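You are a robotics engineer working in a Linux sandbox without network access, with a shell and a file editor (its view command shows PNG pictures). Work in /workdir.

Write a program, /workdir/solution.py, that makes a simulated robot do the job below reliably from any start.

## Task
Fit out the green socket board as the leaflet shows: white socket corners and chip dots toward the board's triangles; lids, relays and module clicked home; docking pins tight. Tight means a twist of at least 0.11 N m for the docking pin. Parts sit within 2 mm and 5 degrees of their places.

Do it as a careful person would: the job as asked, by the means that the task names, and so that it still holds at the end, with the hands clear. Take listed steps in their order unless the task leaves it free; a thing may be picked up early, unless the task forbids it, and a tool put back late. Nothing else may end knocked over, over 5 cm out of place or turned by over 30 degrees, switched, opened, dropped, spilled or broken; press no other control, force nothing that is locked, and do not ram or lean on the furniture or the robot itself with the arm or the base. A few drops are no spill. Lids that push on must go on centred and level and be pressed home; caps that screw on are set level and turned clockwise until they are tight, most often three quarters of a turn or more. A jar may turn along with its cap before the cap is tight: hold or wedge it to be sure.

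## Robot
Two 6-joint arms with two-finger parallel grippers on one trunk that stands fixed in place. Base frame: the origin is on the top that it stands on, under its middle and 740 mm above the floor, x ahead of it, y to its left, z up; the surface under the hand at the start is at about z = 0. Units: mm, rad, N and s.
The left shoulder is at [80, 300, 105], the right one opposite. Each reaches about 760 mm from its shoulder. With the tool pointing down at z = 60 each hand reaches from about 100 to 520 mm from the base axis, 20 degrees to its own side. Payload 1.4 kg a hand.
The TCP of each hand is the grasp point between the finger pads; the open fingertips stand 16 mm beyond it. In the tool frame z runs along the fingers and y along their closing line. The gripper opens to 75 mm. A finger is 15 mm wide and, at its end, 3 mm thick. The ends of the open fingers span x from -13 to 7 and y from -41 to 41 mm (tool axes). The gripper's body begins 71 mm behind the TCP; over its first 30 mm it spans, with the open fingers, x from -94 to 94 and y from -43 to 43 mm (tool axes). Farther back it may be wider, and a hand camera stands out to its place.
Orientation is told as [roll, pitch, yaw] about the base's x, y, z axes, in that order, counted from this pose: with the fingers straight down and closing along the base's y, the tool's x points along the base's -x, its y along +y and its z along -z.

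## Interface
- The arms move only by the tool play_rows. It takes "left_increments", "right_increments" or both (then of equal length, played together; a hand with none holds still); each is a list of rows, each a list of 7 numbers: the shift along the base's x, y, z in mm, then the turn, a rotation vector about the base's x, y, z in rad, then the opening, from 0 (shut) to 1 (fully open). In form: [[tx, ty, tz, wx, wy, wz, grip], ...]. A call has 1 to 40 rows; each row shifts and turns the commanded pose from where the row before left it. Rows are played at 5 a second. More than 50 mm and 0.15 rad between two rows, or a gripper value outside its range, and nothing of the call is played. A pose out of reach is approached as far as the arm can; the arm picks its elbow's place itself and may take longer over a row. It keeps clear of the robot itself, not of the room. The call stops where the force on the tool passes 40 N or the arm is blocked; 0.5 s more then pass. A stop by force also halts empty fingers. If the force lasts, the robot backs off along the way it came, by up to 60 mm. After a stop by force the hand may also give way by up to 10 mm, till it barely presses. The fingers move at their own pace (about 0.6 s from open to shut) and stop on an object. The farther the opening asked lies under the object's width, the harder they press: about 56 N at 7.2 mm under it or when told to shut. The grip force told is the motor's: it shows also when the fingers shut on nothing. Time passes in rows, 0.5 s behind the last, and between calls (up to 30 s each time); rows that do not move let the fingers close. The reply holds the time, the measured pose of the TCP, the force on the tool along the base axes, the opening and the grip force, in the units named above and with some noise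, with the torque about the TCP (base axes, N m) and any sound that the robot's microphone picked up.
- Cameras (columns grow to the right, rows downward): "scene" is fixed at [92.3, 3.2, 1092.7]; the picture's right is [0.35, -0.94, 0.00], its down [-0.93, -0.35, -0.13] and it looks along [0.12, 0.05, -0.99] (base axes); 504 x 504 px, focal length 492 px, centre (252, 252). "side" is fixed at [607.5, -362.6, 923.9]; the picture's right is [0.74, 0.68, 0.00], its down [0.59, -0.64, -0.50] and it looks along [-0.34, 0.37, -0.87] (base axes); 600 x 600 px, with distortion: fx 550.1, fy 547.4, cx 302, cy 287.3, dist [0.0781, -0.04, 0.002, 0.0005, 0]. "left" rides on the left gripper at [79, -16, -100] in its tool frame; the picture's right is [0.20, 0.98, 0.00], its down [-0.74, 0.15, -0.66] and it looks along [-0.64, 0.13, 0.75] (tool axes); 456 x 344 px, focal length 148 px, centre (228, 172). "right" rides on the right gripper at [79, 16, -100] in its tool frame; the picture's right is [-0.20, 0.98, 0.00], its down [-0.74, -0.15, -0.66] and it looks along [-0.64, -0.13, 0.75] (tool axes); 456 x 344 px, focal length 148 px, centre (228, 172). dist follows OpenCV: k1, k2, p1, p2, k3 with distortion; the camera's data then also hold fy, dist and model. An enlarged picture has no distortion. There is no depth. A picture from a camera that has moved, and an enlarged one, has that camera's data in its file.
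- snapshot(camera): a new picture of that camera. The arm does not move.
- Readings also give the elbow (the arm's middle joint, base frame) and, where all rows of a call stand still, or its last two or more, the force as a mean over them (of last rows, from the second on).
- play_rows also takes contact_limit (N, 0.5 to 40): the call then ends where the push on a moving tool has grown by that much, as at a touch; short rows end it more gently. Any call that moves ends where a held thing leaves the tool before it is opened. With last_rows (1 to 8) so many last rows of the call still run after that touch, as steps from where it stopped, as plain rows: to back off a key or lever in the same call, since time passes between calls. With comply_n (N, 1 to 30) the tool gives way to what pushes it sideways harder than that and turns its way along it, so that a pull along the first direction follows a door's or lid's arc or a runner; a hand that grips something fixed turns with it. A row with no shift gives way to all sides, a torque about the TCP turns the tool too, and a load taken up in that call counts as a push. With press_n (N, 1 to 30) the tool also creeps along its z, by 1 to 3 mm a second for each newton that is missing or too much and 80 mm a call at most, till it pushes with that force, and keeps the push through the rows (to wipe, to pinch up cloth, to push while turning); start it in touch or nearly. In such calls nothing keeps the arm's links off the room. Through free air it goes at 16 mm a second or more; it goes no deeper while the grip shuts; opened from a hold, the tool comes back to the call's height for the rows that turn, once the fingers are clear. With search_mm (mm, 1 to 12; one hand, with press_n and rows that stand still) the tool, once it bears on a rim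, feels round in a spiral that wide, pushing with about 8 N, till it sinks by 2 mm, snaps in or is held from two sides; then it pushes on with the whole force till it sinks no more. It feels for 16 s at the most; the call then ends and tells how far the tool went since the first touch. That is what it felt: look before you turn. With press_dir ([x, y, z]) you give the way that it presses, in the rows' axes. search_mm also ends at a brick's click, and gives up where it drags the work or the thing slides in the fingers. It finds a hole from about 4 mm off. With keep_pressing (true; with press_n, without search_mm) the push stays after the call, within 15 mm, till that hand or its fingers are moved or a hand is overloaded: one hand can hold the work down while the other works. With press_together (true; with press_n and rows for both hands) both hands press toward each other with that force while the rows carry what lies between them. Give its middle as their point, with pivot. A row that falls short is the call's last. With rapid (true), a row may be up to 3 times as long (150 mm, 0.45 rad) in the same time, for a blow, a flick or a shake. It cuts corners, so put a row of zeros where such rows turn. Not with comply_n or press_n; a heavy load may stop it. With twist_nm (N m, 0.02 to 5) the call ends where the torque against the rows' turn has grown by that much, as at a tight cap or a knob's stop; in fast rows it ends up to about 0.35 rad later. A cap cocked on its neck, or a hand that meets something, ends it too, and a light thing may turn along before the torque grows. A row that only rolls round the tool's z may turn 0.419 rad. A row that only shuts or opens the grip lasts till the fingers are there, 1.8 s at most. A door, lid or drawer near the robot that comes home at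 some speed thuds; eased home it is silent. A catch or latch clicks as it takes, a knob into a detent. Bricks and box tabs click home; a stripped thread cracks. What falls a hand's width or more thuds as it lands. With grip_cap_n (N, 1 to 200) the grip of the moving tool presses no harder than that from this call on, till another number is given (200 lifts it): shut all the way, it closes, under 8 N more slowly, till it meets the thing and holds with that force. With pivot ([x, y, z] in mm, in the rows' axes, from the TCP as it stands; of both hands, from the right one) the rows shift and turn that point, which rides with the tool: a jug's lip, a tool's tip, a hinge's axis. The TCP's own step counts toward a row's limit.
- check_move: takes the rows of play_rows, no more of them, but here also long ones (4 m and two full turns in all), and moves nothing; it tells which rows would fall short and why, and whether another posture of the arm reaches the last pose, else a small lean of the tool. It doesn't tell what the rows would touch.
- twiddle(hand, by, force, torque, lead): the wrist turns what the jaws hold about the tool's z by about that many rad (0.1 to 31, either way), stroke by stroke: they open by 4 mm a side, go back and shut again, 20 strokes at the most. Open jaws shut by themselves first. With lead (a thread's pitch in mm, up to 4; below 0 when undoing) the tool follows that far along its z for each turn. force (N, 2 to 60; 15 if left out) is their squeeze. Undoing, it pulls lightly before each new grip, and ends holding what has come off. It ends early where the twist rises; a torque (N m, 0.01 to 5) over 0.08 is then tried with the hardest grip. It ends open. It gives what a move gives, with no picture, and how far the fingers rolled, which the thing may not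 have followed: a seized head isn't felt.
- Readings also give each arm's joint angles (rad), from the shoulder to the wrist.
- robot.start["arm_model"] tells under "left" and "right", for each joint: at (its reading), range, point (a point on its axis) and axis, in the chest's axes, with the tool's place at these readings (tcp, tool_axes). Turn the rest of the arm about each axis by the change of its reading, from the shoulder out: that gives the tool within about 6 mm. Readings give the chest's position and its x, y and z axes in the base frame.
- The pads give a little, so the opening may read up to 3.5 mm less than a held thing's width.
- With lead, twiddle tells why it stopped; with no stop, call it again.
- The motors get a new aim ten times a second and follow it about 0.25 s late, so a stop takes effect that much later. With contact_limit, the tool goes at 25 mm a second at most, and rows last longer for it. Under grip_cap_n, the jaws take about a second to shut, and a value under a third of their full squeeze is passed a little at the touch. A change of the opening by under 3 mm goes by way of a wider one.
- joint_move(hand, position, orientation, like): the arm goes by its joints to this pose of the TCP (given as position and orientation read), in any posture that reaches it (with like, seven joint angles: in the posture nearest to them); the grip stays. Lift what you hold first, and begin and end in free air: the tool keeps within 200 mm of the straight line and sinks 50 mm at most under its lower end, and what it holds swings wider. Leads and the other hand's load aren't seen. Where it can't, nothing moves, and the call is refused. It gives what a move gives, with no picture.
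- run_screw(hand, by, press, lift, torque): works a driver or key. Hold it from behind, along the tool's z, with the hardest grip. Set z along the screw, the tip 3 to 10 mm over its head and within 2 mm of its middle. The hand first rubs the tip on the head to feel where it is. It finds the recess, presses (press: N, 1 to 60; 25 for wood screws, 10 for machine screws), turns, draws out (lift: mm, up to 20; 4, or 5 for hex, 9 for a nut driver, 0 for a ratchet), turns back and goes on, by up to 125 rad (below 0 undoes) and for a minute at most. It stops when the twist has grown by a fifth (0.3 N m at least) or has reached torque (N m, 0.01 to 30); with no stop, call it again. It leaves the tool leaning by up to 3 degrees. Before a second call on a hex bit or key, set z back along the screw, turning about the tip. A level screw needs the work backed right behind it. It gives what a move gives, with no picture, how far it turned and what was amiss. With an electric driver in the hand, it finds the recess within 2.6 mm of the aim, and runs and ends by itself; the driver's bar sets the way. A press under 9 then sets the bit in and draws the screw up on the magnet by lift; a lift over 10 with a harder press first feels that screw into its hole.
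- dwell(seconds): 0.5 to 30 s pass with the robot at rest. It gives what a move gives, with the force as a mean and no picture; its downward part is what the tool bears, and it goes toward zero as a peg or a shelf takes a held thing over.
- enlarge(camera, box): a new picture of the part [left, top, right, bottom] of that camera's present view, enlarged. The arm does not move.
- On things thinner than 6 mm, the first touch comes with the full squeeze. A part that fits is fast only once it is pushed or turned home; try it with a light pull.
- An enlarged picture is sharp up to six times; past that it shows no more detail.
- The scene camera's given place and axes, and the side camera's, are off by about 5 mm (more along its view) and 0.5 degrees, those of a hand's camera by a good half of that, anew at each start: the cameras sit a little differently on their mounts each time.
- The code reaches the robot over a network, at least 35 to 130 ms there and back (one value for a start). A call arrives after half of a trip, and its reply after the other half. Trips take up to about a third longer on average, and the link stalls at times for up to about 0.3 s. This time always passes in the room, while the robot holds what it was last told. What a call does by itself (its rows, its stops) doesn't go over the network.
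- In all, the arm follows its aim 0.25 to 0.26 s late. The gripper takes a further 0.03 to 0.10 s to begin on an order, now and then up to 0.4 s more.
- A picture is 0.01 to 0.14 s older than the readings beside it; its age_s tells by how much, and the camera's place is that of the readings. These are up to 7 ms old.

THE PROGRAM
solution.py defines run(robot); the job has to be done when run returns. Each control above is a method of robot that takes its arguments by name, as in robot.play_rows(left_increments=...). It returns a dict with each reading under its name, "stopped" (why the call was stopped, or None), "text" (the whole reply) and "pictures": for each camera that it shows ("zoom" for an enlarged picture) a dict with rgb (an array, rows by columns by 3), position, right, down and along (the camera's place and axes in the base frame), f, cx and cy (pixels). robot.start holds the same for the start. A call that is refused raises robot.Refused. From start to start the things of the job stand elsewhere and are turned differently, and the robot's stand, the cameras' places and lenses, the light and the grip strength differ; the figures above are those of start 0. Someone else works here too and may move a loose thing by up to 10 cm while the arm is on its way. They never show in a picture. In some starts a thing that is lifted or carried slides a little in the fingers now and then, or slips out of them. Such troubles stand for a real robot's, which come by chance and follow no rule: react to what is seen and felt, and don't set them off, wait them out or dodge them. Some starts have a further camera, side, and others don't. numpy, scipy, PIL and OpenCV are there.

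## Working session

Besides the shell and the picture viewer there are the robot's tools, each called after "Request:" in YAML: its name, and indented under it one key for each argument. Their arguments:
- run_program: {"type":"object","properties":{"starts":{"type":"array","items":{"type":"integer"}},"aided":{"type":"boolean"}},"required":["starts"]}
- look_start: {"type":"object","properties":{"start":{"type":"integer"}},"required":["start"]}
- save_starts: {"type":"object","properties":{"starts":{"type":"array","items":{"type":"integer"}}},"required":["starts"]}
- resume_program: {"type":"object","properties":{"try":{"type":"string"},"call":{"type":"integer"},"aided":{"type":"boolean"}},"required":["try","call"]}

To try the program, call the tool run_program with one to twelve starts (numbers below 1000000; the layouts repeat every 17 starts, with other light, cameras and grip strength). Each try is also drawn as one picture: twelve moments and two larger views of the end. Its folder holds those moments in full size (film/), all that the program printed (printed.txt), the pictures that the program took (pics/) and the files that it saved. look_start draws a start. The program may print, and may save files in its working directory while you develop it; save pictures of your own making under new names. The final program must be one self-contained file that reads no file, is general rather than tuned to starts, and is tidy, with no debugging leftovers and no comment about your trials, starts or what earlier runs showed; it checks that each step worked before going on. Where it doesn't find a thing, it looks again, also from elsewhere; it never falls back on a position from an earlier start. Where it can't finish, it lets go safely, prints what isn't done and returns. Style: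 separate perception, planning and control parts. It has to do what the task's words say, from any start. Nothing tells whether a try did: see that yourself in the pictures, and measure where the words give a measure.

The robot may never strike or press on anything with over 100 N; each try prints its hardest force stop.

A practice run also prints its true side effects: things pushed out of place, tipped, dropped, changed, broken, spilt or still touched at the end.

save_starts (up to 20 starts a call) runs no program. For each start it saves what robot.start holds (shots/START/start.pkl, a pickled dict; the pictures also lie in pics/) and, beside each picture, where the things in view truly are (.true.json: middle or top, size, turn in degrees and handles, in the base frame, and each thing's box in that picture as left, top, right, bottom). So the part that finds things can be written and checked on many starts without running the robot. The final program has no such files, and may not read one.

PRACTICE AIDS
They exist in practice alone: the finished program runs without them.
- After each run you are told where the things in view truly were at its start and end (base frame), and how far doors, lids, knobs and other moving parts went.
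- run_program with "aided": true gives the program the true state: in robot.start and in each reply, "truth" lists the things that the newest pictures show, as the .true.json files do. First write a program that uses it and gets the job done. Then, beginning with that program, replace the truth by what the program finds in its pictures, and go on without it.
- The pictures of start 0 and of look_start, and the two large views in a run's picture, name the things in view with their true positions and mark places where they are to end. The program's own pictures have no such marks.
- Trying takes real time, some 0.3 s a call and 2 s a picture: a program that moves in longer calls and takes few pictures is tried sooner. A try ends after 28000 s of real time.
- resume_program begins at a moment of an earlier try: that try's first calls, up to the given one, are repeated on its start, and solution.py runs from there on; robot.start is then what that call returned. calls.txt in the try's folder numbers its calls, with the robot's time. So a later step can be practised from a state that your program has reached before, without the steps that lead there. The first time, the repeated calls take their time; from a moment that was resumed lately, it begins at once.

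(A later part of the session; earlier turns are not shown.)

```bash
cd /workdir && cat src/64_grasps.py src/66_planner.py src/50_closeups.py
```

```text
# ======================================================================
# Planning: ways to hold a part, and to reach it where it lies or goes
# ======================================================================

FINGER_OUTLINE = np.array([(-6, TIP), (6, TIP), (7, -19), (-40, -19), (-20, 2)], float)
HANDOVER_GAP, BACK_OFF = 4.0, 38.0


@dataclass(eq=False)
class Grasp:
    tool: np.ndarray    # the tool's pose in the part's frame
    width: float
    cost: float = 0.0

    def lowest(self, up):
        """How far down the fingers reach, along a direction in the part's frame."""
        return (transform(self.tool, np.insert(FINGER_OUTLINE, 1, 0, axis=1)) @ up).min()


def grip_cost(kind, faces, tool):
    """The cost of a grasp by how much of the faces its pads cover, and how centrally; None if too little."""
    x, y, z = transform(inverse(tool), kind.points).T
    if ((np.abs(y) > faces.size[faces.axis] / 2 + 1) & (z < TIP + 2) & (x < 8) & (x > z - TIP - 8)).any():
        return None
    shares = [[0] if axis == faces.axis else np.arange(-4, 5) / 9 for axis in range(3)]
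    spots = np.array(list(itertools.product(*shares))) * faces.size + faces.centre
    x, _, z = transform(inverse(tool), spots).T
    covered = (z < TIP) & (z > -10) & (x < 6) & (x > np.maximum(-12, z - TIP - 5))
    if covered.sum() < 3:
        return None
    depth = np.ptp(z[covered]) + faces.size[2 if faces.axis < 2 else 0] / 9
    if depth < min(5.5, faces.size[2] - 1.5):
        return None
    return 8 / depth + 0.12 * np.linalg.norm(spots[covered, :2].mean(0))


@lru_cache(maxsize=None)
def grasps_of(kind, up=UP):
    """Grasps, best first, of a part that rests with this axis of its own up."""
    grasps, rise = [], np.array(up, float)
    floor = kind.floor if up == UP else 1.5 - kind.resting(up)[2, 3]
    shifts = list(itertools.product((0, -4, 4), (0, 4, 8))) if kind.turns == 2 or kind is PIN else [(0, 0)]
    for faces, flip, lean in itertools.product(kind.faces, (1, -1), np.arange(-48, 49, 8) * DEG):
        if up[faces.axis]:
            continue
        closing = np.eye(3)[faces.axis]
        approach = rotation(closing * lean) @ -rise
        axes = np.column_stack([np.cross(flip * closing, approach), flip * closing, approach])
        reach = min(10.0, np.abs(approach) @ faces.size / 2 + 5)
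        for offset, shallower in shifts:
            aim = faces.centre + axes[:, 0] * (offset + (0 if kind is PIN and up == UP else 2))
            grasp = Grasp(pose(aim + approach * (reach - TIP), axes), faces.size[faces.axis])
            grasp.tool = backed(grasp.tool, max(0, floor - grasp.lowest(rise)) / math.cos(lean) + shallower)
            cost = grip_cost(kind, faces, grasp.tool)
            if cost is not None:
                grasp.cost = cost + faces.cost + 3 * lean * lean + 0.5 * abs(lean) + 0.03 * abs(offset)
                grasps.append(grasp)
    return sorted(grasps, key=lambda grasp: grasp.cost)


def alike(kind, place):
    """The poses that the part cannot be told from, with the same axis up."""
    poses = [place @ turn(EZ, 2 * math.pi * k / kind.turns) for k in range(kind.turns)]
    return [other for other in poses if other[2, :3] @ place[2, :3] > 0.99]


def nearest_alike(kind, place, near):
    """The same part's pose, turned to look alike, that is nearest to another pose."""
    return min((place @ turn(EZ, 2 * math.pi * k / kind.turns) for k in range(kind.turns)), key=lambda other: gap(other, near)[1])


def variants(kind, grasp):
    """The same grasp on the part turned to look alike."""
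    return [replace(grasp, tool=turn(EZ, 2 * math.pi * k / kind.turns) @ grasp.tool)
            for k in range(0, kind.turns, 6 if kind is PIN else 1)]


def backed(tool, distance):
    return shifted(tool, -tool[:3, 2] * distance)


def hands_room(side, grasp, other_side, other):
    """The least room between two hands on one part, while either opens and draws back from it."""
    if grasp.tool[:3, 2] @ other.tool[:3, 2] > math.cos(55 * DEG):
        return -1.0
    room = 3.0
    for (side_a, a), (side_b, b) in itertools.permutations([(side, grasp), (other_side, other)]):
        still, moving = hand_at(side_a, a.width), hand_at(side_b, b.width + 2 * HANDOVER_GAP)
        for distance in (0, 12, BACK_OFF):
            relative = inverse(a.tool) @ backed(b.tool, distance)
            room = min(room, still.clutter.room(transform(relative, moving.points), moving.margins + 1, 3),
                       moving.clutter.room(transform(inverse(relative), still.points), still.margins + 1, 3))
            if room < 0:
                return room
    return room


# ======================================================================
# Planning: how a part gets to its seat
# ======================================================================

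PICK_LIFT, HOVER = 8.0, 6.0
STAGING_COST, HANDOVER_COST = 6.0, 8.0
OTHER = {"left": "right", "right": "left"}


@dataclass
class Access:
    """How a hand comes to a part's place and leaves it."""
    side: str
    grasp: Grasp
    place: np.ndarray   # the part's pose there
    tool: np.ndarray    # the tool's pose there,
    lifted: np.ndarray  # straight above it,
    clear: np.ndarray   # and where the fingertips are well over the part
    opening: float
    cost: float
    mounts: bool = False


@dataclass
class Handover:
    place: np.ndarray   # the part's pose in the air
    grasp: Grasp        # the taking hand's grasp
    cost: float


def cheapest(options):
    return min(filter(None, options), key=lambda option: option.cost, default=None)


def dearer(option, extra):
    return option and replace(option, cost=option.cost + extra)


class Planner:
    """Ways for one part to one seat: straight there, from hand to hand, or by a free spot on the table.

    `allows` tells whether the robot lets its hands go to some poses; `slack` (mm) eases all clearances.
    """

    def __init__(self, bench, models, allows, part, seat, slack=0.0, strangers=True):
        self.models, self.allows, self.part, self.kind, self.slack = models, allows, part, part.kind, slack
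        self.clutter = Clutter((solid, frame, grow - slack) for solid, frame, grow in bench.bodies([part], strangers))
        self.goal = shifted(bench.board @ seat.place, EZ * self.kind.drop)
        for method in ("mounting", "handover", "finishers"):
            setattr(self, method, lru_cache(maxsize=None)(getattr(self, method)))

    def _access(self, side, grasp, place, lift):
        model, tool = self.models[side], place @ grasp.tool
        margin = model.actual.margin(tool)
        if margin < Mover.JOINT_MARGIN + (0 if self.slack else 0.04):
            return None
        lifted = shifted(tool, EZ * lift)
        height = transform(place, self.kind.points)[:, 2].max() + 16 - grasp.lowest(place[2, :3]) - place[2, 3]
        inward = unit(np.append(model.base - tool[:2, 3], 0))
        inward -= tool[:3, 1] * (inward @ tool[:3, 1])
        for gap_cost, finger_gap in ((0, 6.5), (0.6, 4.0), (2.0, 2.2)):
            mover = Mover(model, self.clutter, grasp.width + 2 * finger_gap, tips_on_table=True)
            room = mover.room(model.actual.solve(tool), 3.0)
            if room < 0 or not mover.fits(lifted):
                continue
            for way in (EZ, -tool[:3, 2], EZ + inward * 0.7):
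                clear = shifted(lifted, way / way[2] * max(height - lift, 12))
                if mover.fits(clear) and mover.fits(between(lifted, clear, 0.5)) and self.allows({side: [clear, lifted, tool]}):
                    cost = gap_cost + (3 - room) / 4 + max(0, 0.25 - margin) * 3
                    return Access(side, grasp, place, tool, lifted, clear, grasp.width + 2 * finger_gap, cost)
        return None

    def access(self, side, grasp, place, lift=PICK_LIFT):
        """The cheapest access to any of the poses that look like this one, starting by `lift` mm straight up; or None."""
        best = None
        for other in sorted(alike(self.kind, place), key=lambda other: -self.models[side].actual.margin(other @ grasp.tool)):
            best = cheapest([best, self._access(side, grasp, other, lift)])
            if best is not None and best.cost < 0.8:
                break
        return best

    def mounting(self, side, grasp):
        """The access to the seat with a grasp, or None."""
        if grasp.tool[2, 2] > -math.cos((6 if self.kind is PIN else 52) * DEG + 0.04 * self.slack):
            return None
        found = self.access(side, grasp, self.goal, self.kind.plug + HOVER - self.kind.drop)
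        return found and replace(found, mounts=True)

    def _cheapest(self, side, up, find, count, least=0.0):
        """The cheapest few of what `find` gives, at a cost of `least` or more, for the grasps with this axis up."""
        found = []
        for grasp in grasps_of(self.kind, up):
            if len(found) >= count and grasp.cost + least > found[count - 1][0].cost:
                break
            option = dearer(find(side, grasp), grasp.cost)
            if option is not None:
                found = sorted(found + [(option, grasp)], key=lambda pair: pair[0].cost)
        return found[:count]

    def finishers(self, side, up):
        """The best grasps, on the part with this axis up, from which it needs no setting down again; with their costs."""
        found = self._cheapest(side, up, self.mounting, 60) if up == UP else self._cheapest(side, up, self.finishing, 4, HANDOVER_COST + 1)
        return [(option.cost, grasp) for option, grasp in found]

    def finishing(self, side, grasp):
        mounting = self.mounting(side, grasp)
        return mounting if mounting is not None and mounting.cost < 4 else cheapest([mounting, self.handover(side, grasp)])

    def onward(self, side, grasp):
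        """What a hand should do with the part that it holds: an Access to the seat or to a free spot, a Handover, or None."""
        mounting = self.mounting(side, grasp)
        if mounting is not None:
            return mounting
        ways = [self.staging, self.handover] if grasp.tool[2, 2] < -0.6 and self.kind is not MODULE else [self.handover, self.staging]
        return next(filter(None, (way(side, grasp) for way in ways)), None)

    def straight(self, shunned=()):
        """The best pick from which the same hand can mount the part, or None."""
        def both(side, grasp):
            mounting = None if (side, grasp) in shunned else self.mounting(side, grasp)
            return mounting and dearer(self.access(side, grasp, self.part.pose), mounting.cost)

        return cheapest(option for side in self.models for option, _ in self._cheapest(side, self.part.up, both, 1))

    def pick(self, shunned=()):
        """The best pick from which the part can get to its seat in any way, or None."""
        best = self.straight(shunned)
        if best is not None and best.cost < STAGING_COST + 4:
            return best
        options = [dearer(self.access(side, grasp, self.part.pose), grasp.cost) for side in self.models
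                   for grasp in grasps_of(self.kind, self.part.up) if (side, grasp) not in shunned]
        options = sorted(filter(None, options), key=lambda option: option.cost)
        for way, count in ((self.staging, 6 * (self.part.up == UP)), (self.finishing, 60), (self.staging, 12)):
            for option in options[:count]:
                if best is not None and best.cost < option.cost + STAGING_COST + 6:
                    break
                onward = way(option.side, option.grasp)
                best = cheapest([best, onward and dearer(option, onward.cost)])
        return best

    @cached_property
    def _spots(self):
        """Free spots on the table, those between the arms first."""
        grid = np.array([spot for spot in itertools.product(range(135, 480, 15), range(-390, 391, 15))
                         if all(math.dist(spot, model.base) > 170 for model in self.models.values())], float)
        ring = circle(2 * self.kind.radius + 14, count=12)
        rooms = np.array([self.clutter.room(at_height(np.vstack([ring, ring / 2, [0, 0]]) + spot, 4), 0, 22) for spot in grid])
        order = np.argsort(np.linalg.norm(grid - [225, 0], axis=1) - 5 * rooms)
        spots = []
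        for spot in grid[order][rooms[order] > 0]:
            if all(np.linalg.norm(spot - other) > 28 for other in spots):
                spots.append(spot)
        return spots[:40]

    def _attitudes(self, grasp):
        """The part's axes that can point up when it is set down from this grasp, the upright one first."""
        sides = [tuple(sign * x for x in up) for up in self.kind.sides for sign in (1, -1)]
        return [up for up in [UP] * (self.kind is not MODULE) + sides + [DOWN]
                if grasp.tool[:3, 2] @ up < -0.6 and grasp.lowest(up) + self.kind.resting(up)[2, 3] > self.kind.floor * (self.kind is CHIP) - 1.0]

    def _settings(self, side, grasp, up):
        """Accesses to free spots with the part resting in this way, each with its spot's rank."""
        rest = self.kind.resting(up)
        for rank, spot in enumerate(self._spots):
            for yaw in np.arange(0, 2 * math.pi / (self.kind.turns if up[2] else 1) - 1e-3, 30 * DEG):
                down = self.access(side, grasp, flat_pose(*spot, 0, yaw) @ rest)
                if down is not None:
                    yield rank, down

    def anywhere(self, side, grasp):
        """The access to any free spot, or None."""
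        return next((down for up in self._attitudes(grasp) for _, down in self._settings(side, grasp, up)), None)

    def staging(self, side, grasp):
        """The access to a spot where the part can rest and be taken anew for its seat, or None."""
        for up in self._attitudes(grasp):
            takings = sorted(((cost, taker, taking) for taker in self.models for cost, taking in self.finishers(taker, up)[:4]),
                             key=lambda option: option[0])
            best = None
            for rank, down in self._settings(side, grasp, up) if takings else ():
                if best is not None and best.cost < STAGING_COST + takings[0][0] + 1.0 + 0.2 * rank:
                    break
                for cost, taker, taking in takings:
                    cost += STAGING_COST + 0.1 * rank
                    again = (best is None or cost + down.cost < best.cost) and self.access(taker, taking, down.place)
                    best = cheapest([best, again and dearer(down, cost + again.cost)])
            if best is not None:
                return best
        return None

    def handover(self, side, grasp):
        """A handover to a grasp with which the other hand can mount the part, or None."""
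        options = [(cost + (3 - room) * 0.6, variant) for cost, taking in self.finishers(OTHER[side], UP)
                   for variant in variants(self.kind, taking)
                   for room in [hands_room(side, grasp, OTHER[side], variant)] if room >= -self.slack / 2]
        for cost, taking in sorted(options, key=lambda option: option[0])[:6]:
            place = self._meeting({side: grasp, OTHER[side]: taking})
            if place is not None:
                return Handover(place, taking, cost + HANDOVER_COST)
        return None

    def _meeting(self, grasps):
        """A pose in the air between the arms at which both can hold the part, or None."""
        left, right = grasps["left"].tool[:3], grasps["right"].tool[:3]
        across = unit(right[:, 2] - left[:, 2])
        down = left[:, 2] + right[:, 2] + 0.05 * (left[:, 0] + right[:, 0]) + 0.01 * left[:, 0]
        down = unit(down - across * (down @ across))
        level = np.array([np.cross(across, -down), across, -down])
        options = []
        for x, swing, lean, bank in itertools.product((220, 280), (0, -30, 30, -60, 60), (0, 25, 50), (0, -25, 25)):
            axes = rotation(EZ * swing * DEG) @ rotation(-EY * lean * DEG) @ rotation(EX * bank * DEG) @ level
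            place = pose(np.array([x, 0, 135]) - axes @ self.kind.middle, axes)
            margin = 0.45
            for side, grasp in grasps.items():
                margin = min(margin, self.models[side].actual.margin(place @ grasp.tool)) if margin > 0.15 else margin
            if margin > 0.15:
                options.append((abs(swing) / 200 + lean / 200 + abs(bank) / 100 - 3 * margin, place))
        for _, place in sorted(options, key=lambda option: option[0])[:8]:
            tools = {side: [backed(place @ grasp.tool, BACK_OFF), place @ grasp.tool] for side, grasp in grasps.items()}
            if all(Mover(self.models[side], self.clutter, grasps[side].width + 2 * HANDOVER_GAP).fits(tool, 10)
                   for side in tools for tool in tools[side]) and self.allows(tools):
                return place
        return None


# ======================================================================
# Perception: close-ups from a hand's camera
# ======================================================================

def fit_resting(kind, place, view, camera, screens, reach):
    """A part that rests within `reach` mm of a pose."""
    doubt = spread([reach / 2, reach / 2, 1.0], [0.4 * DEG, 0.4 * DEG, 5 * DEG])
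    return search_shape(kind.shape, place, doubt, view, camera, reach, screens, np.array([-5, 0, 5]) * DEG, 3)


def recognise(kind, middle, view, camera, screens, bench):
    """A part that rests in any way near this point, or None."""
    pixel = np.linalg.norm(middle - camera[:3, 3]) / view.focal[0]
    table = TableMap(view.reduced(min(1.0, pixel / 0.55)), camera, screens)
    finder = PartFinder(table, bench)
    seen = finder.explain(kind, table.cells(at_height(circle(2 * kind.radius + 12, *middle[:2]), middle[2])), finder.free())
    return seen and fit_resting(kind, seen.fit.pose, view, camera, screens + bench.screens(), 4)


def squared(kind, hold):
    """A part's pose in the tool's frame as shut fingers leave it: centred between them and flat against them."""
    closing = hold[1, :3]
    if kind is PIN:
        axis = unit(closing * [1, 1, 0])
    else:
        axis = np.array(nearest_axis(closing), float)
    axes = rotation(np.cross(hold[:3, :3] @ axis, EY)) @ hold[:3, :3]
    return pose(transform(hold, kind.middle) * [1, 0, 1] - axes @ kind.middle, axes)


def fit_held(kind, hold, tool, view, camera, screens, reach):
    """A part between the fingers, within `reach` mm of this pose in the tool's frame."""
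    guess = tool @ squared(kind, hold)
    doubt = spread([2.0, 0.5, 2.0], [1 * DEG, 4 * DEG, 1 * DEG], tool[:3, :3])
    if not reach:
        return fit_shape(kind.shape, guess, doubt, [(view, camera)], screens, tool @ hold)
    return search_shape(kind.shape, guess, doubt, view, camera, reach, screens)


def fit_seated(kind, place, view, camera, screens):
    """A part that was let go on a seat, and may stand high or tilted on it."""
    doubt = spread([1, 1, 3], 2.5 * DEG)
    fits = [fit_shape(kind.shape, place, doubt, [(view, camera)], screens, shifted(place, EZ * height))
            for height in np.arange(0, kind.plug + 1.5, 2.0)]
    return max(fits, key=lambda fit: fit.support)


def fit_board(board, view, camera, screens, reach):
    """The board, within `reach` mm of a pose, in a picture that shows a piece of it."""
    doubt = spread([2.0, 2.0, 1.0], [0.3 * DEG, 0.3 * DEG, 1 * DEG])
    if not reach:
        return fit_shape(BOARD_SHAPE, board, doubt, [(view, camera)], screens)
    return search_shape(BOARD_SHAPE, board, doubt, view, camera, reach, screens)
```

```bash
cd /workdir && cat src/35_models.py src/38_bench.py
```

```text
# ======================================================================
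# The things of the job. A part's frame lies under its middle, with z up as it is mounted.
# The board's frame lies on the table under its middle, with y toward the row of relays.
# ======================================================================

CORNERS = [(1, 1), (-1, 1), (-1, -1), (1, -1)]
SIDES = [(1, 0), (0, 1), (-1, 0), (0, -1)]
UP, DOWN, X_UP, Y_UP = (0, 0, 1), (0, 0, -1), (1, 0, 0), (0, 1, 0)
PCB_TOP, BUSH_TOP, BASE_TOP, SLOT_TOP, TRAY_TOP, PEDESTAL_TOP = 17.2, 23.7, 26.1, 26.9, 10.8, 21.0
SITES = [(-42, -22), (42, -22)]
BUSHES = [(-103, -22), (103, -22)]
RELAY_BASES = [(-68, 48), (-35, 48), (35, 48), (68, 48)]
MODULE_SLOT = (0, 48)
PIN_ENTRY = 6.3     # how high over its seat a docking pin stands when its thread starts
PEDESTALS = [(-36, -60), (36, -60)]


def board_shape():
    solids = [block("steel", 231, 150, 0, 14.2, radius=8.2), block("green", 179.8, 149.8, 14.2, PCB_TOP),
              block("black", 27.7, 11.6, PCB_TOP, SLOT_TOP, *MODULE_SLOT)]
    marks = [mark(rectangle(18.8, 2.1, *MODULE_SLOT), SLOT_TOP, -1)]
    for x, y in SITES:
        triangle = np.array([(-37.3, -26.9), (-26.9, -37.3), (-26.9, -26.9)]) + (x, y)
        marks += [mark(rectangle(50.8, 50.8, x, y), PCB_TOP, 1), mark(rectangle(49.1, 49.1, x, y), PCB_TOP, -1),
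                  mark(triangle, PCB_TOP, 1)]
        marks += [mark(circle(1.8, x + 3.6 * k, -65.1 - 1.25 * (-1) ** (k + 9), 8), PCB_TOP, 1) for k in range(-9, 10)]
        solids += [lathe("steel", [(3.8, PCB_TOP), (3.8, 23.1), (2.3, 24.1)], x + k, y - k) for k in (-18.5, 18.5)]
    for x, y in RELAY_BASES:
        solids.append(block("white", 24, 19.85, PCB_TOP, BASE_TOP, x, y))
        marks += [mark(rectangle(3.85, 1.85, x + 5.5 * a, y + 4 * b), BASE_TOP, -1) for a, b in CORNERS]
    for x, y in BUSHES:
        solids.append(lathe("brass", [(20, 14), (20, BUSH_TOP)], x, y))
        marks.append(mark(circle(8, x, y), BUSH_TOP, 0))
    solids += [lathe("steel", [(5.2, PCB_TOP), (5.2, 18.8)], x, y) for x in (-85, 85) for y in (-69, 0, 69)]
    return Shape(solids, marks, 1.5)


def tray_shape():
    marks = [mark(rectangle(16.2, 11.4, x, 68), TRAY_TOP, -1) for x in (-57, -19, 19, 57)]
    marks += [mark(rectangle(19.2, 2.4, 0, 4), TRAY_TOP, -1)] + [mark(circle(5.2, x, 4), TRAY_TOP, -1) for x in (-50, 50)]
    return Shape([block("cream", 152, 190, 0, TRAY_TOP, radius=6.5, bevel=0.5)], marks, 2.0)


def socket_shape():
    posts = [block("white" if (a, b) == (-1, -1) else "brown", *size, 11.8, 16.5, a * x, b * y)
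             for a, b in CORNERS for size, x, y in (((12.5, 7.6), 17.55, 20), ((7.6, 12.5), 20, 17.55))]
    return Shape([block("brown", 48, 48, 0, 12, radius=2.4), *posts], [mark(rectangle(30.85, 30.85), 12, -1)])


def chip_shape():
    return Shape([block("green", 31, 31, 0, 1.2), block("black", 30.9, 30.9, 1.2, 4.4, radius=0.9)],
                 [mark(circle(7.05, -10.25, -10.25), 4.4, 1)])


def lid_shape():
    legs = [block("black", 2 if a else 17.6, 2 if b else 17.6, 0, 10, 26.1 * a, 26.1 * b) for a, b in SIDES]
    screws = [mark(circle(4.4, 21.1 * a, 21.1 * b, 12), 18.2, 0) for a, b in CORNERS]
    return Shape([block("blue", 54.9, 54.9, 10, 18, radius=4.8), *legs], [mark(rectangle(26.7, 26.7), 18, 0), *screws])


def sink_shape():
    row = np.linspace(-14.38, 14.38, 6)
    return Shape([block("steel", 25.5, 25.5, 0, 9.5), block("steel", 32.1, 32.1, 9.5, 12.6),
                  *[block("steel", 3.34, 3.34, 12.6, 26.6, x, y) for x in row for y in row]])


def pin_shape():
    return Shape([lathe("steel", [(5, 0), (5, 8)]), lathe("steel", [(19.65, 8), (19.65, 24)]),
                  lathe("steel", [(10, 24), (10, 43.5), (7.3, 49.3), (2.9, 52)])])


def relay_shape(paint):
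    blades = [block("steel", 3, 1.15, -0.2, 7, 5.55 * a, 4.05 * b) for a, b in CORNERS]
    return Shape([block(paint, 22.15, 16.1, 7, 31.2, radius=1.6, bevel=0.3), *blades])


def module_shape():
    return Shape([block("red", 26.3, 12.25, 8, 30.1, radius=2.65, bevel=0.6), block("brass", 18.25, 1.05, -0.1, 8)])


def octagon(diameter, bottom, top, x=0.0, y=0.0):
    return prism("", circle(diameter * 1.04, x, y, 8), bottom, top)


def box(width, depth, bottom, top, x=0.0, y=0.0):
    return block("", width, depth, bottom, top, x, y)


@dataclass(frozen=True)
class Faces:
    """Two opposite faces that the fingers can hold: the sides, across one axis, of a box round the part's z."""
    axis: int
    size: tuple
    bottom: float
    cost: float = 0.0

    @property
    def centre(self):
        return EZ * (self.bottom + self.size[2] / 2)


@dataclass(eq=False)
class Kind:
    name: str
    paint: str              # its main colour
    count: int              # how many the job needs
    shape: Shape            # what it looks like
    hull: list              # what it takes up
    faces: list             # where it can be held
    turns: int              # in how many turns about its z it is the same
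    floor: float            # how low the fingers may reach on it when it is mounted
    plug: float             # how deep it sinks into its seat
    sides: tuple = ()       # axes that can point up when it lies on a side
    key: tuple = None       # a white spot that tells its four corners apart
    drop: float = 0.0       # how high over its seat it is let go, because the fingers reach below it

    @property
    def attitudes(self):
        """The axes of its own that can point up when it rests."""
        return [UP, *self.sides] + [DOWN] * (self is not PIN)

    @cached_property
    def points(self):
        return np.concatenate([surface_points(solid, 8) for solid in self.hull])

    @cached_property
    def screen(self):
        return Shape(self.hull, spacing=20)

    @cached_property
    def core(self):
        return max(self.hull, key=lambda solid: np.ptp(solid.corners, axis=0).prod())

    @cached_property
    def middle(self):
        return np.array([0, 0, self.points[:, 2].max() / 2])

    @cached_property
    def radius(self):
        return np.linalg.norm(self.shape.corners - self.middle, axis=1).max()

    def resting(self, up):
        """The part's pose with this axis of its own up, over a frame on the table under its middle."""
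        tip = np.eye(3) if up == UP else rotation(EX * math.pi if up == DOWN else np.cross(up, EZ) * math.pi / 2)
        return pose(-tip @ self.middle - EZ * ((self.shape.corners - self.middle) @ tip[2]).min(), tip)


def surface_points(solid, spacing):
    """Points on a solid's corners and along its edges."""
    points = [solid.corners]
    for start, end in solid.corners[solid.sides[:, :2]]:
        points.append(np.linspace(start, end, int(np.linalg.norm(end - start) / spacing) + 2)[1:-1])
    return np.concatenate(points)


def square_faces(width, bottom, top, length=None):
    return [Faces(0, (width, length or width, top - bottom), bottom), Faces(1, (length or width, width, top - bottom), bottom)]


def relay_kind(paint):
    return Kind(f"{paint} relay", paint, 2, relay_shape(paint), [box(22, 16, 7, 31), box(14, 9, 0, 7)],
                [Faces(1, (22, 16, 24), 7), Faces(0, (22, 16, 24), 7, 0.3), Faces(2, (14, 9, 31), 0, 2.0)],
                2, 11.0, 7.4, (X_UP, Y_UP))


PIN = Kind("docking pin", "grey", 2, pin_shape(), [octagon(5, 0, 8), octagon(20, 8, 24), octagon(10, 24, 52)],
           [Faces(1, (6, 20, 16), 8), Faces(1, (4, 10, 14), 30, 0.3)], 24, 11.0, 8.0, (X_UP,))
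SOCKET = Kind("socket", "brown", 2, socket_shape(),
              [box(48, 48, 0, 12)] + [box(12.8, 12.8, 12, 16.5, 17.6 * a, 17.6 * b) for a, b in CORNERS],
              square_faces(48, 0, 12), 1, 2.5, 7.0, key=(-19.5, -19.5, 16.5))
CHIP = Kind("chip", "black", 2, chip_shape(), [box(31, 31, 0, 4)], square_faces(31, 0, 4), 1, -2.0, 4.5,
            key=(-10.25, -10.25, 4.4), drop=2.8)
LID = Kind("lid", "blue", 2, lid_shape(), [box(55, 55, 10, 18), box(54.4, 18, 0, 10), box(18, 54.4, 0, 10)],
           square_faces(55, 10, 18, 44), 4, 6.0, 10.0)
SINK = Kind("heat sink", "grey", 2, sink_shape(), [box(26, 26, 0, 9.3), box(32, 32, 9.3, 27)],
            square_faces(32, 9.3, 27), 4, 11.0, 8.5, (X_UP,))
ORANGE_RELAY, BLACK_RELAY = relay_kind("orange"), relay_kind("black")
MODULE = Kind("module", "red", 1, module_shape(), [box(26, 12, 8, 30), box(18, 2, 0, 8)],
              [Faces(1, (26, 12, 22), 8), Faces(0, (26, 12, 22), 8, 0.3), Faces(2, (18, 8, 30), 0, 2.0)],
              2, 12.0, 8.0, (Y_UP, X_UP))
LOOK_ALIKES = [(LID,), (SOCKET, ORANGE_RELAY), (MODULE,), (CHIP, BLACK_RELAY), (SINK, PIN)]
KINDS = [kind for family in LOOK_ALIKES for kind in family]

BOARD_SHAPE, TRAY_SHAPE = board_shape(), tray_shape()
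BOARD_HULL = [box(232, 152, 0, PCB_TOP), box(28, 12, PCB_TOP, SLOT_TOP, *MODULE_SLOT),
              *[box(24, 20, PCB_TOP, BASE_TOP, x, y) for x, y in RELAY_BASES],
              *[octagon(20, 14, BUSH_TOP, x, y) for x, y in BUSHES]]
TRAY_HULL = [box(152, 190, 0, TRAY_TOP), *[box(17, 17, TRAY_TOP, PEDESTAL_TOP, x, y) for x, y in PEDESTALS]]


@lru_cache(maxsize=None)
def finger_shape(opening):
    """The fingers as the hand's camera sees them, in the tool's frame."""
    levels = [(13.7, -3.3, 5.35, 0, 3.0), (-3.4, -20, 5.7, 0.05, 5.6), (-19.6, -34.2, 6.4, 1.1, 9.1), (-41.6, -58.6, 5.1, 3.4, 20.1)]
    return Shape(finger_solids(opening, levels), spacing=1.5)


def finger_solids(opening, levels):
    """Both fingers, from levels of z, back x, front x, and the inner and outer face's distance from the pad."""
    solids = []
    for sign in (-1, 1):
        rings = [[(x, sign * (opening / 2 + y), z) for x, y in ((back, inner), (front, inner), (front, outer), (back, outer))]
                 for z, back, front, inner, outer in levels]
        solids += [Solid("black", lower, upper) for lower, upper in zip(rings, rings[1:])]
    return solids


# ======================================================================
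# What is known about the bench
# ======================================================================

@dataclass(eq=False)
class Part:
    kind: Kind
    pose: np.ndarray
    doubt: float = 3.0      # how far it may be from that pose
    mounted: bool = False

    @property
    def middle(self):
        return transform(self.pose, self.kind.middle)

    @property
    def up(self):
        """The axis of its own that points up."""
        return nearest_axis(self.pose[2, :3])


@dataclass(eq=False)
class Seat:
    name: str
    kind: Kind
    place: np.ndarray       # the mounted part's pose in the board's frame
    clicks: bool = False
    under: "Seat" = None    # the seat that has to be filled first
    part: Part = None


def leaflet_steps():
    """The seats, step by step as on the leaflet."""
    def stack(kind, z, under=(None, None), clicks=False):
        return [Seat(f"{kind.name} on site {number + 1}", kind, pose((*SITES[number], PCB_TOP + z)), clicks, under[number])
                for number in range(2)]

    def relays(kind, numbers):
        return [Seat(f"{kind.name} in K{k}", kind, pose((*RELAY_BASES[k - 1], BASE_TOP - kind.plug)), True) for k in numbers]

    pins = [Seat(f"{side} docking pin", PIN, pose((*bush, BUSH_TOP - PIN.plug))) for side, bush in zip(("left", "right"), BUSHES)]
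    sockets = stack(SOCKET, 0)
    chips = stack(CHIP, 12, sockets)
    lids = stack(LID, 6.7, chips, True)
    module = Seat("module in the ID slot", MODULE, pose((*MODULE_SLOT, SLOT_TOP - MODULE.plug)), True)
    return [pins, sockets, chips, lids, stack(SINK, 15.7, lids), relays(ORANGE_RELAY, (1, 3)), relays(BLACK_RELAY, (2, 4)), [module]]


@dataclass
class Bench:
    board: np.ndarray = None
    tray: np.ndarray = None
    parts: list = field(default_factory=list)       # on the table or on the board, not in a hand
    fixtures: list = field(default_factory=list)    # bodies that stay where they are
    strangers: list = field(default_factory=list)   # bodies over things that are no part of the job
    phantoms: list = field(default_factory=list)    # parts that seemed to be there from afar, but not from near by

    def carriers(self):
        """The bodies of the board and of the tray."""
        return [(solid, self.board, 0.0) for solid in BOARD_HULL] + [(solid, self.tray, 0.5) for solid in TRAY_HULL if self.tray is not None]

    @staticmethod
    def fill(seat, part, place):
        seat.part, part.pose, part.doubt, part.mounted = part, place, 0.0, True

    def move_board(self, board):
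        for part in self.parts:
            if part.mounted:
                part.pose = board @ inverse(self.board) @ part.pose
        self.board = board

    def pedestals(self):
        """The poses of chips on the tray."""
        return [self.tray @ pose((x, y, PEDESTAL_TOP)) for x, y in PEDESTALS if self.tray is not None]

    def bodies(self, without=(), strangers=True):
        parts = [(solid, part.pose, part.doubt) for part in self.parts if part not in without for solid in part.kind.hull]
        return self.fixtures + self.carriers() + parts + (self.strangers if strangers else [])

    def has_room_for(self, part):
        """Whether nothing that is known speaks against a part at this place."""
        return (all(np.linalg.norm(other.middle - part.middle) > 12 for other in self.parts)
                and all(np.linalg.norm(other.middle - part.middle) > 5 for other in self.phantoms if other.kind is part.kind))

    def missing(self, kind):
        return kind.count - sum(part.kind is kind for part in self.parts)

    def loose(self, kind):
        return [part for part in self.parts if part.kind is kind and not part.mounted]

    def floor(self, point):
        """The height of what a thing would rest on at this point of the table."""
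        carriers = self.carriers() + [(solid, part.pose, 0.0) for part in self.parts if part.mounted for solid in part.kind.hull]
        above, below = np.append(point[:2], 200), np.append(point[:2], -1)[None]
        return max([transform(frame, solid.corners)[:, 2].max() for solid, frame, _ in carriers
                    if solid.hides(transform(inverse(frame), above), transform(inverse(frame), below), 0)[0]], default=0.0)

    def screens(self, without=()):
        """The parts, as screens for fits."""
        return [(part.kind.screen, part.pose, 0.5) for part in self.parts if part not in without]


def robot_bodies(models):
    """The robot's own stand: the middle column, and each arm's foot."""
    middle = pose([*np.mean([model.foot[:2] - model.base for model in models], 0), 0])
    bodies = [(octagon(105, 0, 130), middle, 4.0), (octagon(60, 0, 700), middle @ turn(EY, -10 * DEG), 4.0)]
    for model in models:
        bodies += [(box(74, 204, 0, 6), pose(model.foot), 2.0), (octagon(80, 0, 140), pose(model.foot), 4.0)]
    return bodies


def leaflet_body(start, end):
    """A sheet that leans back from a line on the table, which runs from right to left."""
    half = np.linalg.norm(end - start) / 2
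    rings = [at_height(rectangle(300 - lean, 2 * half, 150 + lean / 2), z) for lean, z in ((0, 0), (145, 265))]
    along = end - start
    return Solid("", *rings), flat_pose(*(start + end) / 2, 0, math.atan2(-along[0], along[1])), 3.0
```

```bash
cd /workdir && awk '$1>=833 && $1<=1130' runs/021_start3/trace.txt | cut -c1-170 | grep -v "fit_board\|fit_held" | head -130
```

```text
 833  STATE 833 t 809.9 real 1253 cpu 70
 844  choose (orange relay in K1, orange relay in K3)
 844  = choose (orange relay[447 -380 15], orange relay in K3, Acc(right w16 gap6 lean0 at[447 -380 -0] c0.5))  cpu 5s
 844  pick orange relay[447 -380 15] Acc(right w16 gap6 lean0 at[447 -380 -0] c0.5)
 848     fit_resting 0.70 len 670 [0.3 0.6 -1.4][-0.5 0.3 -1.3]
 848     recognise 0.69 len 668 (0, 0, 1)
 852   = take True F[3 -0 1] w15.1 
 855  = pick right  
 855  mount right orange relay in K3 Acc(right w16 gap6 lean1 at[418 -63 19] c0.0 mounts)
 860   = _measure [418.3 -63.4 19.5] OFF [-0.3 -0.2 12.3][-0.1 0.0 -0.0] F[3 2 -0] w15.1 
 862   = _measure [418.4 -63.6 19.2] OFF [-0.0 -0.2 12.4][-0.1 0.2 0.1] F[-2 -0 -0] w15.1 
 864   = _measure [417.7 -62.5 19.4] OFF [0.6 0.2 11.8][0.1 0.2 0.1] F[4 4 1] w15.1 
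 866   = _measure [417.6 -62.7 19.8] OFF [0.2 -0.2 7.6][0.0 -0.3 -0.6] F[8 6 2] w15.1 
 866   _insert right orange relay in K3 [418.0 -62.8 18.7] [417.6 -62.7 19.8]
 869    = _measure [417.6 -62.6 18.7] OFF [0.3 -0.5 4.6][0.0 -0.3 -0.2] F[4 4 7] w15.1 
 881   = _insert False  
 882   = _measure [417.9 -63.2 19.0] OFF [-0.4 1.2 13.3][0.3 0.2 0.6] F[-5 -2 -2] w15.1 
 884   = _measure [418.2 -63.3 19.2] OFF [-0.9 -0.0 10.2][-0.0 0.4 0.1] F[2 3 1] w15.1 
 886   = _measure [417.8 -62.6 19.4] OFF [0.3 -0.1 9.5][0.0 0.1 -0.3] F[-2 -1 -1] w15.1 
 886   _insert right orange relay in K3 [418.0 -62.8 18.7] [417.8 -62.6 19.4]
 889    = _measure [417.6 -62.8 18.5] OFF [0.4 -0.4 4.6][-0.1 -0.4 -0.4] F[4 4 8] w15.1 
 901   = _insert False  
 902   = _measure [418.3 -63.4 19.3] OFF [-0.3 1.0 13.5][0.5 0.2 0.3] F[-2 -1 -1] w15.1 
 904   = _measure [417.7 -62.7 19.1] OFF [-0.1 1.1 12.6][0.4 0.1 0.3] F[1 1 0] w15.1 
 906   = _measure [417.4 -62.6 19.1] OFF [0.5 0.5 10.1][-0.0 0.3 -0.1] F[-0 1 2] w15.1 
 908   = _measure [416.9 -61.7 19.5] OFF [0.7 0.3 8.7][-0.4 -0.0 0.0] F[1 0 1] w15.1 
 910   = _measure [417.0 -61.7 19.8] OFF [0.0 0.3 8.5][-0.3 -0.4 -0.1] F[6 4 -0] w15.1 
 912   = _measure [417.8 -62.7 18.9] OFF [0.2 2.6 11.2][0.4 -0.1 0.2] F[-5 -4 -1] w15.1 
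 914   = _measure [418.1 -63.2 19.0] OFF [-0.5 1.9 9.3][-0.1 0.2 0.2] F[-2 -2 -1] w15.1 
 915   _insert right orange relay in K3 [418.0 -62.8 18.7] [418.3 -62.4 19.0]
 918    = _measure [418.0 -63.4 18.7] OFF [0.6 0.8 3.7][0.1 -0.5 -0.3] F[4 4 7] w15.1 
 925      !!  {'heard': 'snap'}
 927   = _insert True  
 932  STATE 932 t 895.9 real 1436 cpu 79
 943  choose (orange relay in K1)
 943  = choose (orange relay[398 -447 15], orange relay in K1, Acc(right w16 gap6 lean16 at[398 -447 -0] c0.9))  
 943  pick orange relay[398 -447 15] Acc(right w16 gap6 lean16 at[398 -447 -0] c0.9)
 947     fit_resting 0.66 len 626 [2.9 -1.7 -0.8][0.2 0.5 1.2]
 947     recognise 0.67 len 625 (0, 0, 1)
 951   = take True F[0 -0 0] w14.9 
 954  = pick right  
 954  mount right orange relay in K1 Acc(right w16 gap6 lean16 at[418 40 19] c0.0 mounts)
 959   = _measure [418.9 40.4 20.1] OFF [0.4 0.1 11.7][-0.2 -0.3 -0.1] F[3 3 0] w14.9 
 961   = _measure [419.1 40.4 20.0] OFF [-0.3 -0.4 11.3][-0.0 -0.1 0.4] F[5 4 1] w14.9 
 963   = _measure [418.9 40.0 19.0] OFF [1.1 0.9 11.9][0.2 0.2 0.3] F[-9 -7 -4] w14.9 
 965   = _measure [418.8 40.5 20.0] OFF [-0.4 -0.8 7.9][0.4 0.2 -0.1] F[6 5 1] w14.9 
 967   = _measure [417.5 41.4 19.1] OFF [1.7 -0.4 11.3][0.1 -0.4 -0.2] F[-9 -8 -3] w14.9 
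 969   = _measure [417.3 41.8 19.4] OFF [0.5 -0.5 9.8][0.2 0.3 -0.2] F[-5 -4 -2] w14.9 
 971   = _measure [418.1 41.1 19.2] OFF [-0.9 0.0 8.3][-0.3 0.2 0.1] F[-7 -6 -1] w14.9 
 972   _insert right orange relay in K1 [418.4 40.2 18.7] [418.1 41.1 19.2]
 975    = _measure [418.9 40.2 18.3] OFF [0.3 1.5 4.6][0.1 -0.1 0.4] F[-4 -2 5] w14.9 
 980      !!  {'heard': 'snap'}
 982   = _insert True  
 985 = work None  cpu 13s
 985 work (black relay in K2, black relay in K4)
 987  STATE 987 t 940.6 real 1523 cpu 83
 998  choose (black relay in K2, black relay in K4)
 998  = choose (black relay[486 176 15], black relay in K2, Acc(left w16 gap6 lean8 at[486 176 -0] c0.6))  cpu 6s
 998  pick black relay[486 176 15] Acc(left w16 gap6 lean8 at[486 176 -0] c0.6)
1002     fit_resting 0.67 len 681 [2.1 0.5 -2.0][-0.2 -0.2 0.3]
1002     recognise 0.68 len 671 (0, 0, 1)
1010   = take True F[-1 1 -1] w14.9 
1013  = pick left  
1013  mount left black relay in K2 Acc(left w16 gap6 lean9 at[418 7 19] c0.0 mounts)
1018   = _measure [417.8 7.8 19.4] OFF [0.1 -0.7 11.9][0.0 0.1 -0.0] F[3 -2 1] w14.9 
1020   = _measure [418.2 8.0 19.4] OFF [-0.5 -0.1 11.3][0.3 0.4 0.3] F[4 -4 1] w14.9 
1022   = _measure [418.4 7.7 19.8] OFF [0.2 -1.7 9.4][-0.9 0.5 -0.6] F[8 -8 1] w14.9 
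1024   = _measure [417.6 7.5 19.1] OFF [0.1 -1.2 9.6][-0.5 0.3 -0.3] F[-6 6 -2] w14.9 
1026   = _measure [417.7 7.3 19.7] OFF [-0.6 1.7 9.3][0.5 -0.3 0.2] F[5 -3 1] w14.9 
1028   = _measure [417.7 7.5 19.3] OFF [0.5 -0.1 10.5][0.1 -0.8 0.3] F[2 -2 0] w14.9 
1030   = _measure [418.3 8.1 18.6] OFF [0.2 -0.6 11.2][0.7 -0.5 0.1] F[-5 4 -1] w14.9 
1031   _insert left black relay in K2 [418.3 7.2 18.7] [418.3 8.1 18.6]
1034    = _measure [418.3 6.9 17.7] OFF [0.2 1.1 4.9][-0.7 -0.2 0.2] F[4 -3 9] w14.9 
1046   = _insert False  
1047   = _measure [417.5 7.0 18.7] OFF [1.3 -0.4 13.8][0.0 -0.5 -0.1] F[-4 6 -3] w14.9 
1049   = _measure [417.5 7.2 19.6] OFF [-1.1 -1.0 9.6][-0.0 0.7 -0.8] F[4 -3 2] w14.9 
1051   = _measure [417.8 7.6 19.2] OFF [-0.4 -3.3 7.4][-1.4 0.3 -0.3] F[-2 1 -0] w14.9 
1053   = _measure [417.6 7.7 19.0] OFF [-0.1 2.9 13.7][1.2 -0.3 0.5] F[-4 4 -1] w14.9 
1055   = _measure [418.5 7.9 18.8] OFF [-0.7 0.8 8.8][0.7 -0.2 -0.0] F[2 -2 -0] w14.9 
1057   = _measure [419.0 8.5 19.0] OFF [-1.0 0.0 8.6][0.3 -0.0 0.0] F[4 -4 1] w14.9 
1059   = _measure [419.0 8.4 18.9] OFF [0.6 -0.6 11.1][-0.1 -0.3 0.5] F[1 -1 -0] w14.9 
1060   _insert left black relay in K2 [418.3 7.2 18.7] [419.0 8.4 18.9]
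1063    = _measure [418.2 8.5 17.9] OFF [0.0 -0.1 4.8][-0.6 0.1 -0.1] F[4 -5 9] w14.9 
1075   = _insert False  
1076   = _measure [418.7 8.2 19.4] OFF [-0.9 0.4 11.3][0.2 0.4 -0.5] F[6 -5 1] w14.9 
1078   = _measure [418.4 7.7 18.9] OFF [0.1 -0.3 13.0][0.2 -0.1 0.2] F[1 -1 -0] w14.9 
1080   = _measure [418.6 8.4 18.7] OFF [-0.2 -1.5 11.9][-0.1 0.1 0.3] F[-4 2 -1] w14.9 
1082   = _measure [418.9 8.7 19.1] OFF [-0.5 -1.8 7.7][-0.3 0.6 -0.4] F[3 -4 1] w14.9 
1084   = _measure [418.5 7.9 19.2] OFF [-0.4 -0.6 8.0][-0.3 0.3 -0.0] F[2 -2 1] w14.9 
1086   = _measure [417.7 7.7 18.9] OFF [2.1 -0.3 11.6][0.1 -0.6 0.4] F[-7 6 -2] w14.9 
1088   = _measure [417.8 7.6 19.6] OFF [-0.3 -4.5 6.2][-1.6 0.3 -0.4] F[7 -6 2] w14.9 
1089   _insert left black relay in K2 [418.3 7.2 18.7] [417.9 6.7 19.6]
1092    = _measure [418.0 8.0 18.9] OFF [-0.9 -0.3 2.2][0.3 -0.1 0.1] F[6 -6 6] w14.9 
1104   = _insert False  
1105   = _measure [418.8 8.6 19.3] OFF [-0.8 2.2 15.6][1.9 -0.2 -0.3] F[3 -4 1] w14.9 
1107   = _measure [418.9 8.3 19.5] OFF [-0.6 1.3 10.6][-0.1 0.3 0.0] F[7 -7 1] w14.9 
1109   = _measure [418.7 8.3 19.0] OFF [-0.5 1.1 10.6][-0.0 0.3 -0.0] F[-2 2 -1] w14.9 
1111   = _measure [418.0 7.6 19.5] OFF [0.6 1.2 9.0][-0.2 -0.1 0.1] F[4 -3 0] w14.9 
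1113   = _measure [417.9 7.1 19.8] OFF [0.3 0.8 9.3][-0.3 -0.1 -0.0] F[8 -7 1] w14.9 
1113   _insert left black relay in K2 [418.3 7.2 18.7] [417.8 8.0 19.8]
1116    = _measure [418.0 8.0 18.2] OFF [0.1 0.6 4.5][-0.1 -0.4 0.1] F[-6 6 1] w14.9 
1128   = _insert False  
1129   = _measure [417.8 7.8 19.1] OFF [0.5 -0.0 14.5][0.5 -0.7 0.1] F[-1 2 -0] w14.9 
```

```bash
cd /workdir && ls runs/021_start3 | grep -v "^o\|^m" | head -30; sed -n '866,884p;915,928p' runs/021_start3/calls.txt | cut -c1-260
```

```text
calls.txt
film
film.png
first.pkl
pics
printed.txt
solution.py
state1197.pkl
state1398.pkl
state1497.pkl
state214.pkl
state3216.pkl
state330.pkl
state3420.pkl
state3530.pkl
state3549.pkl
state394.pkl
state502.pkl
state556.pkl
state609.pkl
state622.pkl
state633.pkl
state644.pkl
state655.pkl
state666.pkl
state677.pkl
state688.pkl
state699.pkl
state710.pkl
state721.pkl
866 841.1 s enlarge
867 842.0 s play_rows
868 843.8 s play_rows
869 843.9 s enlarge
870 844.9 s play_rows
871 845.6 s play_rows
872 846.6 s play_rows
873 847.4 s play_rows
874 848.4 s play_rows
875 849.1 s play_rows
876 850.1 s play_rows
877 850.9 s play_rows
878 851.9 s play_rows
879 852.6 s play_rows
880 855.0 s play_rows
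881 855.8 s play_rows
882 855.9 s enlarge
883 856.8 s play_rows
884 856.9 s enlarge
915 879.7 s play_rows
916 880.7 s play_rows
917 882.5 s play_rows
918 882.5 s enlarge
919 883.6 s play_rows
920 884.4 s play_rows
921 885.3 s play_rows
922 886.1 s play_rows
923 887.1 s play_rows
924 887.9 s play_rows
925 888.8 s play_rows
926 889.6 s play_rows
927 891.0 s play_rows
928 892.0 s play_rows
```

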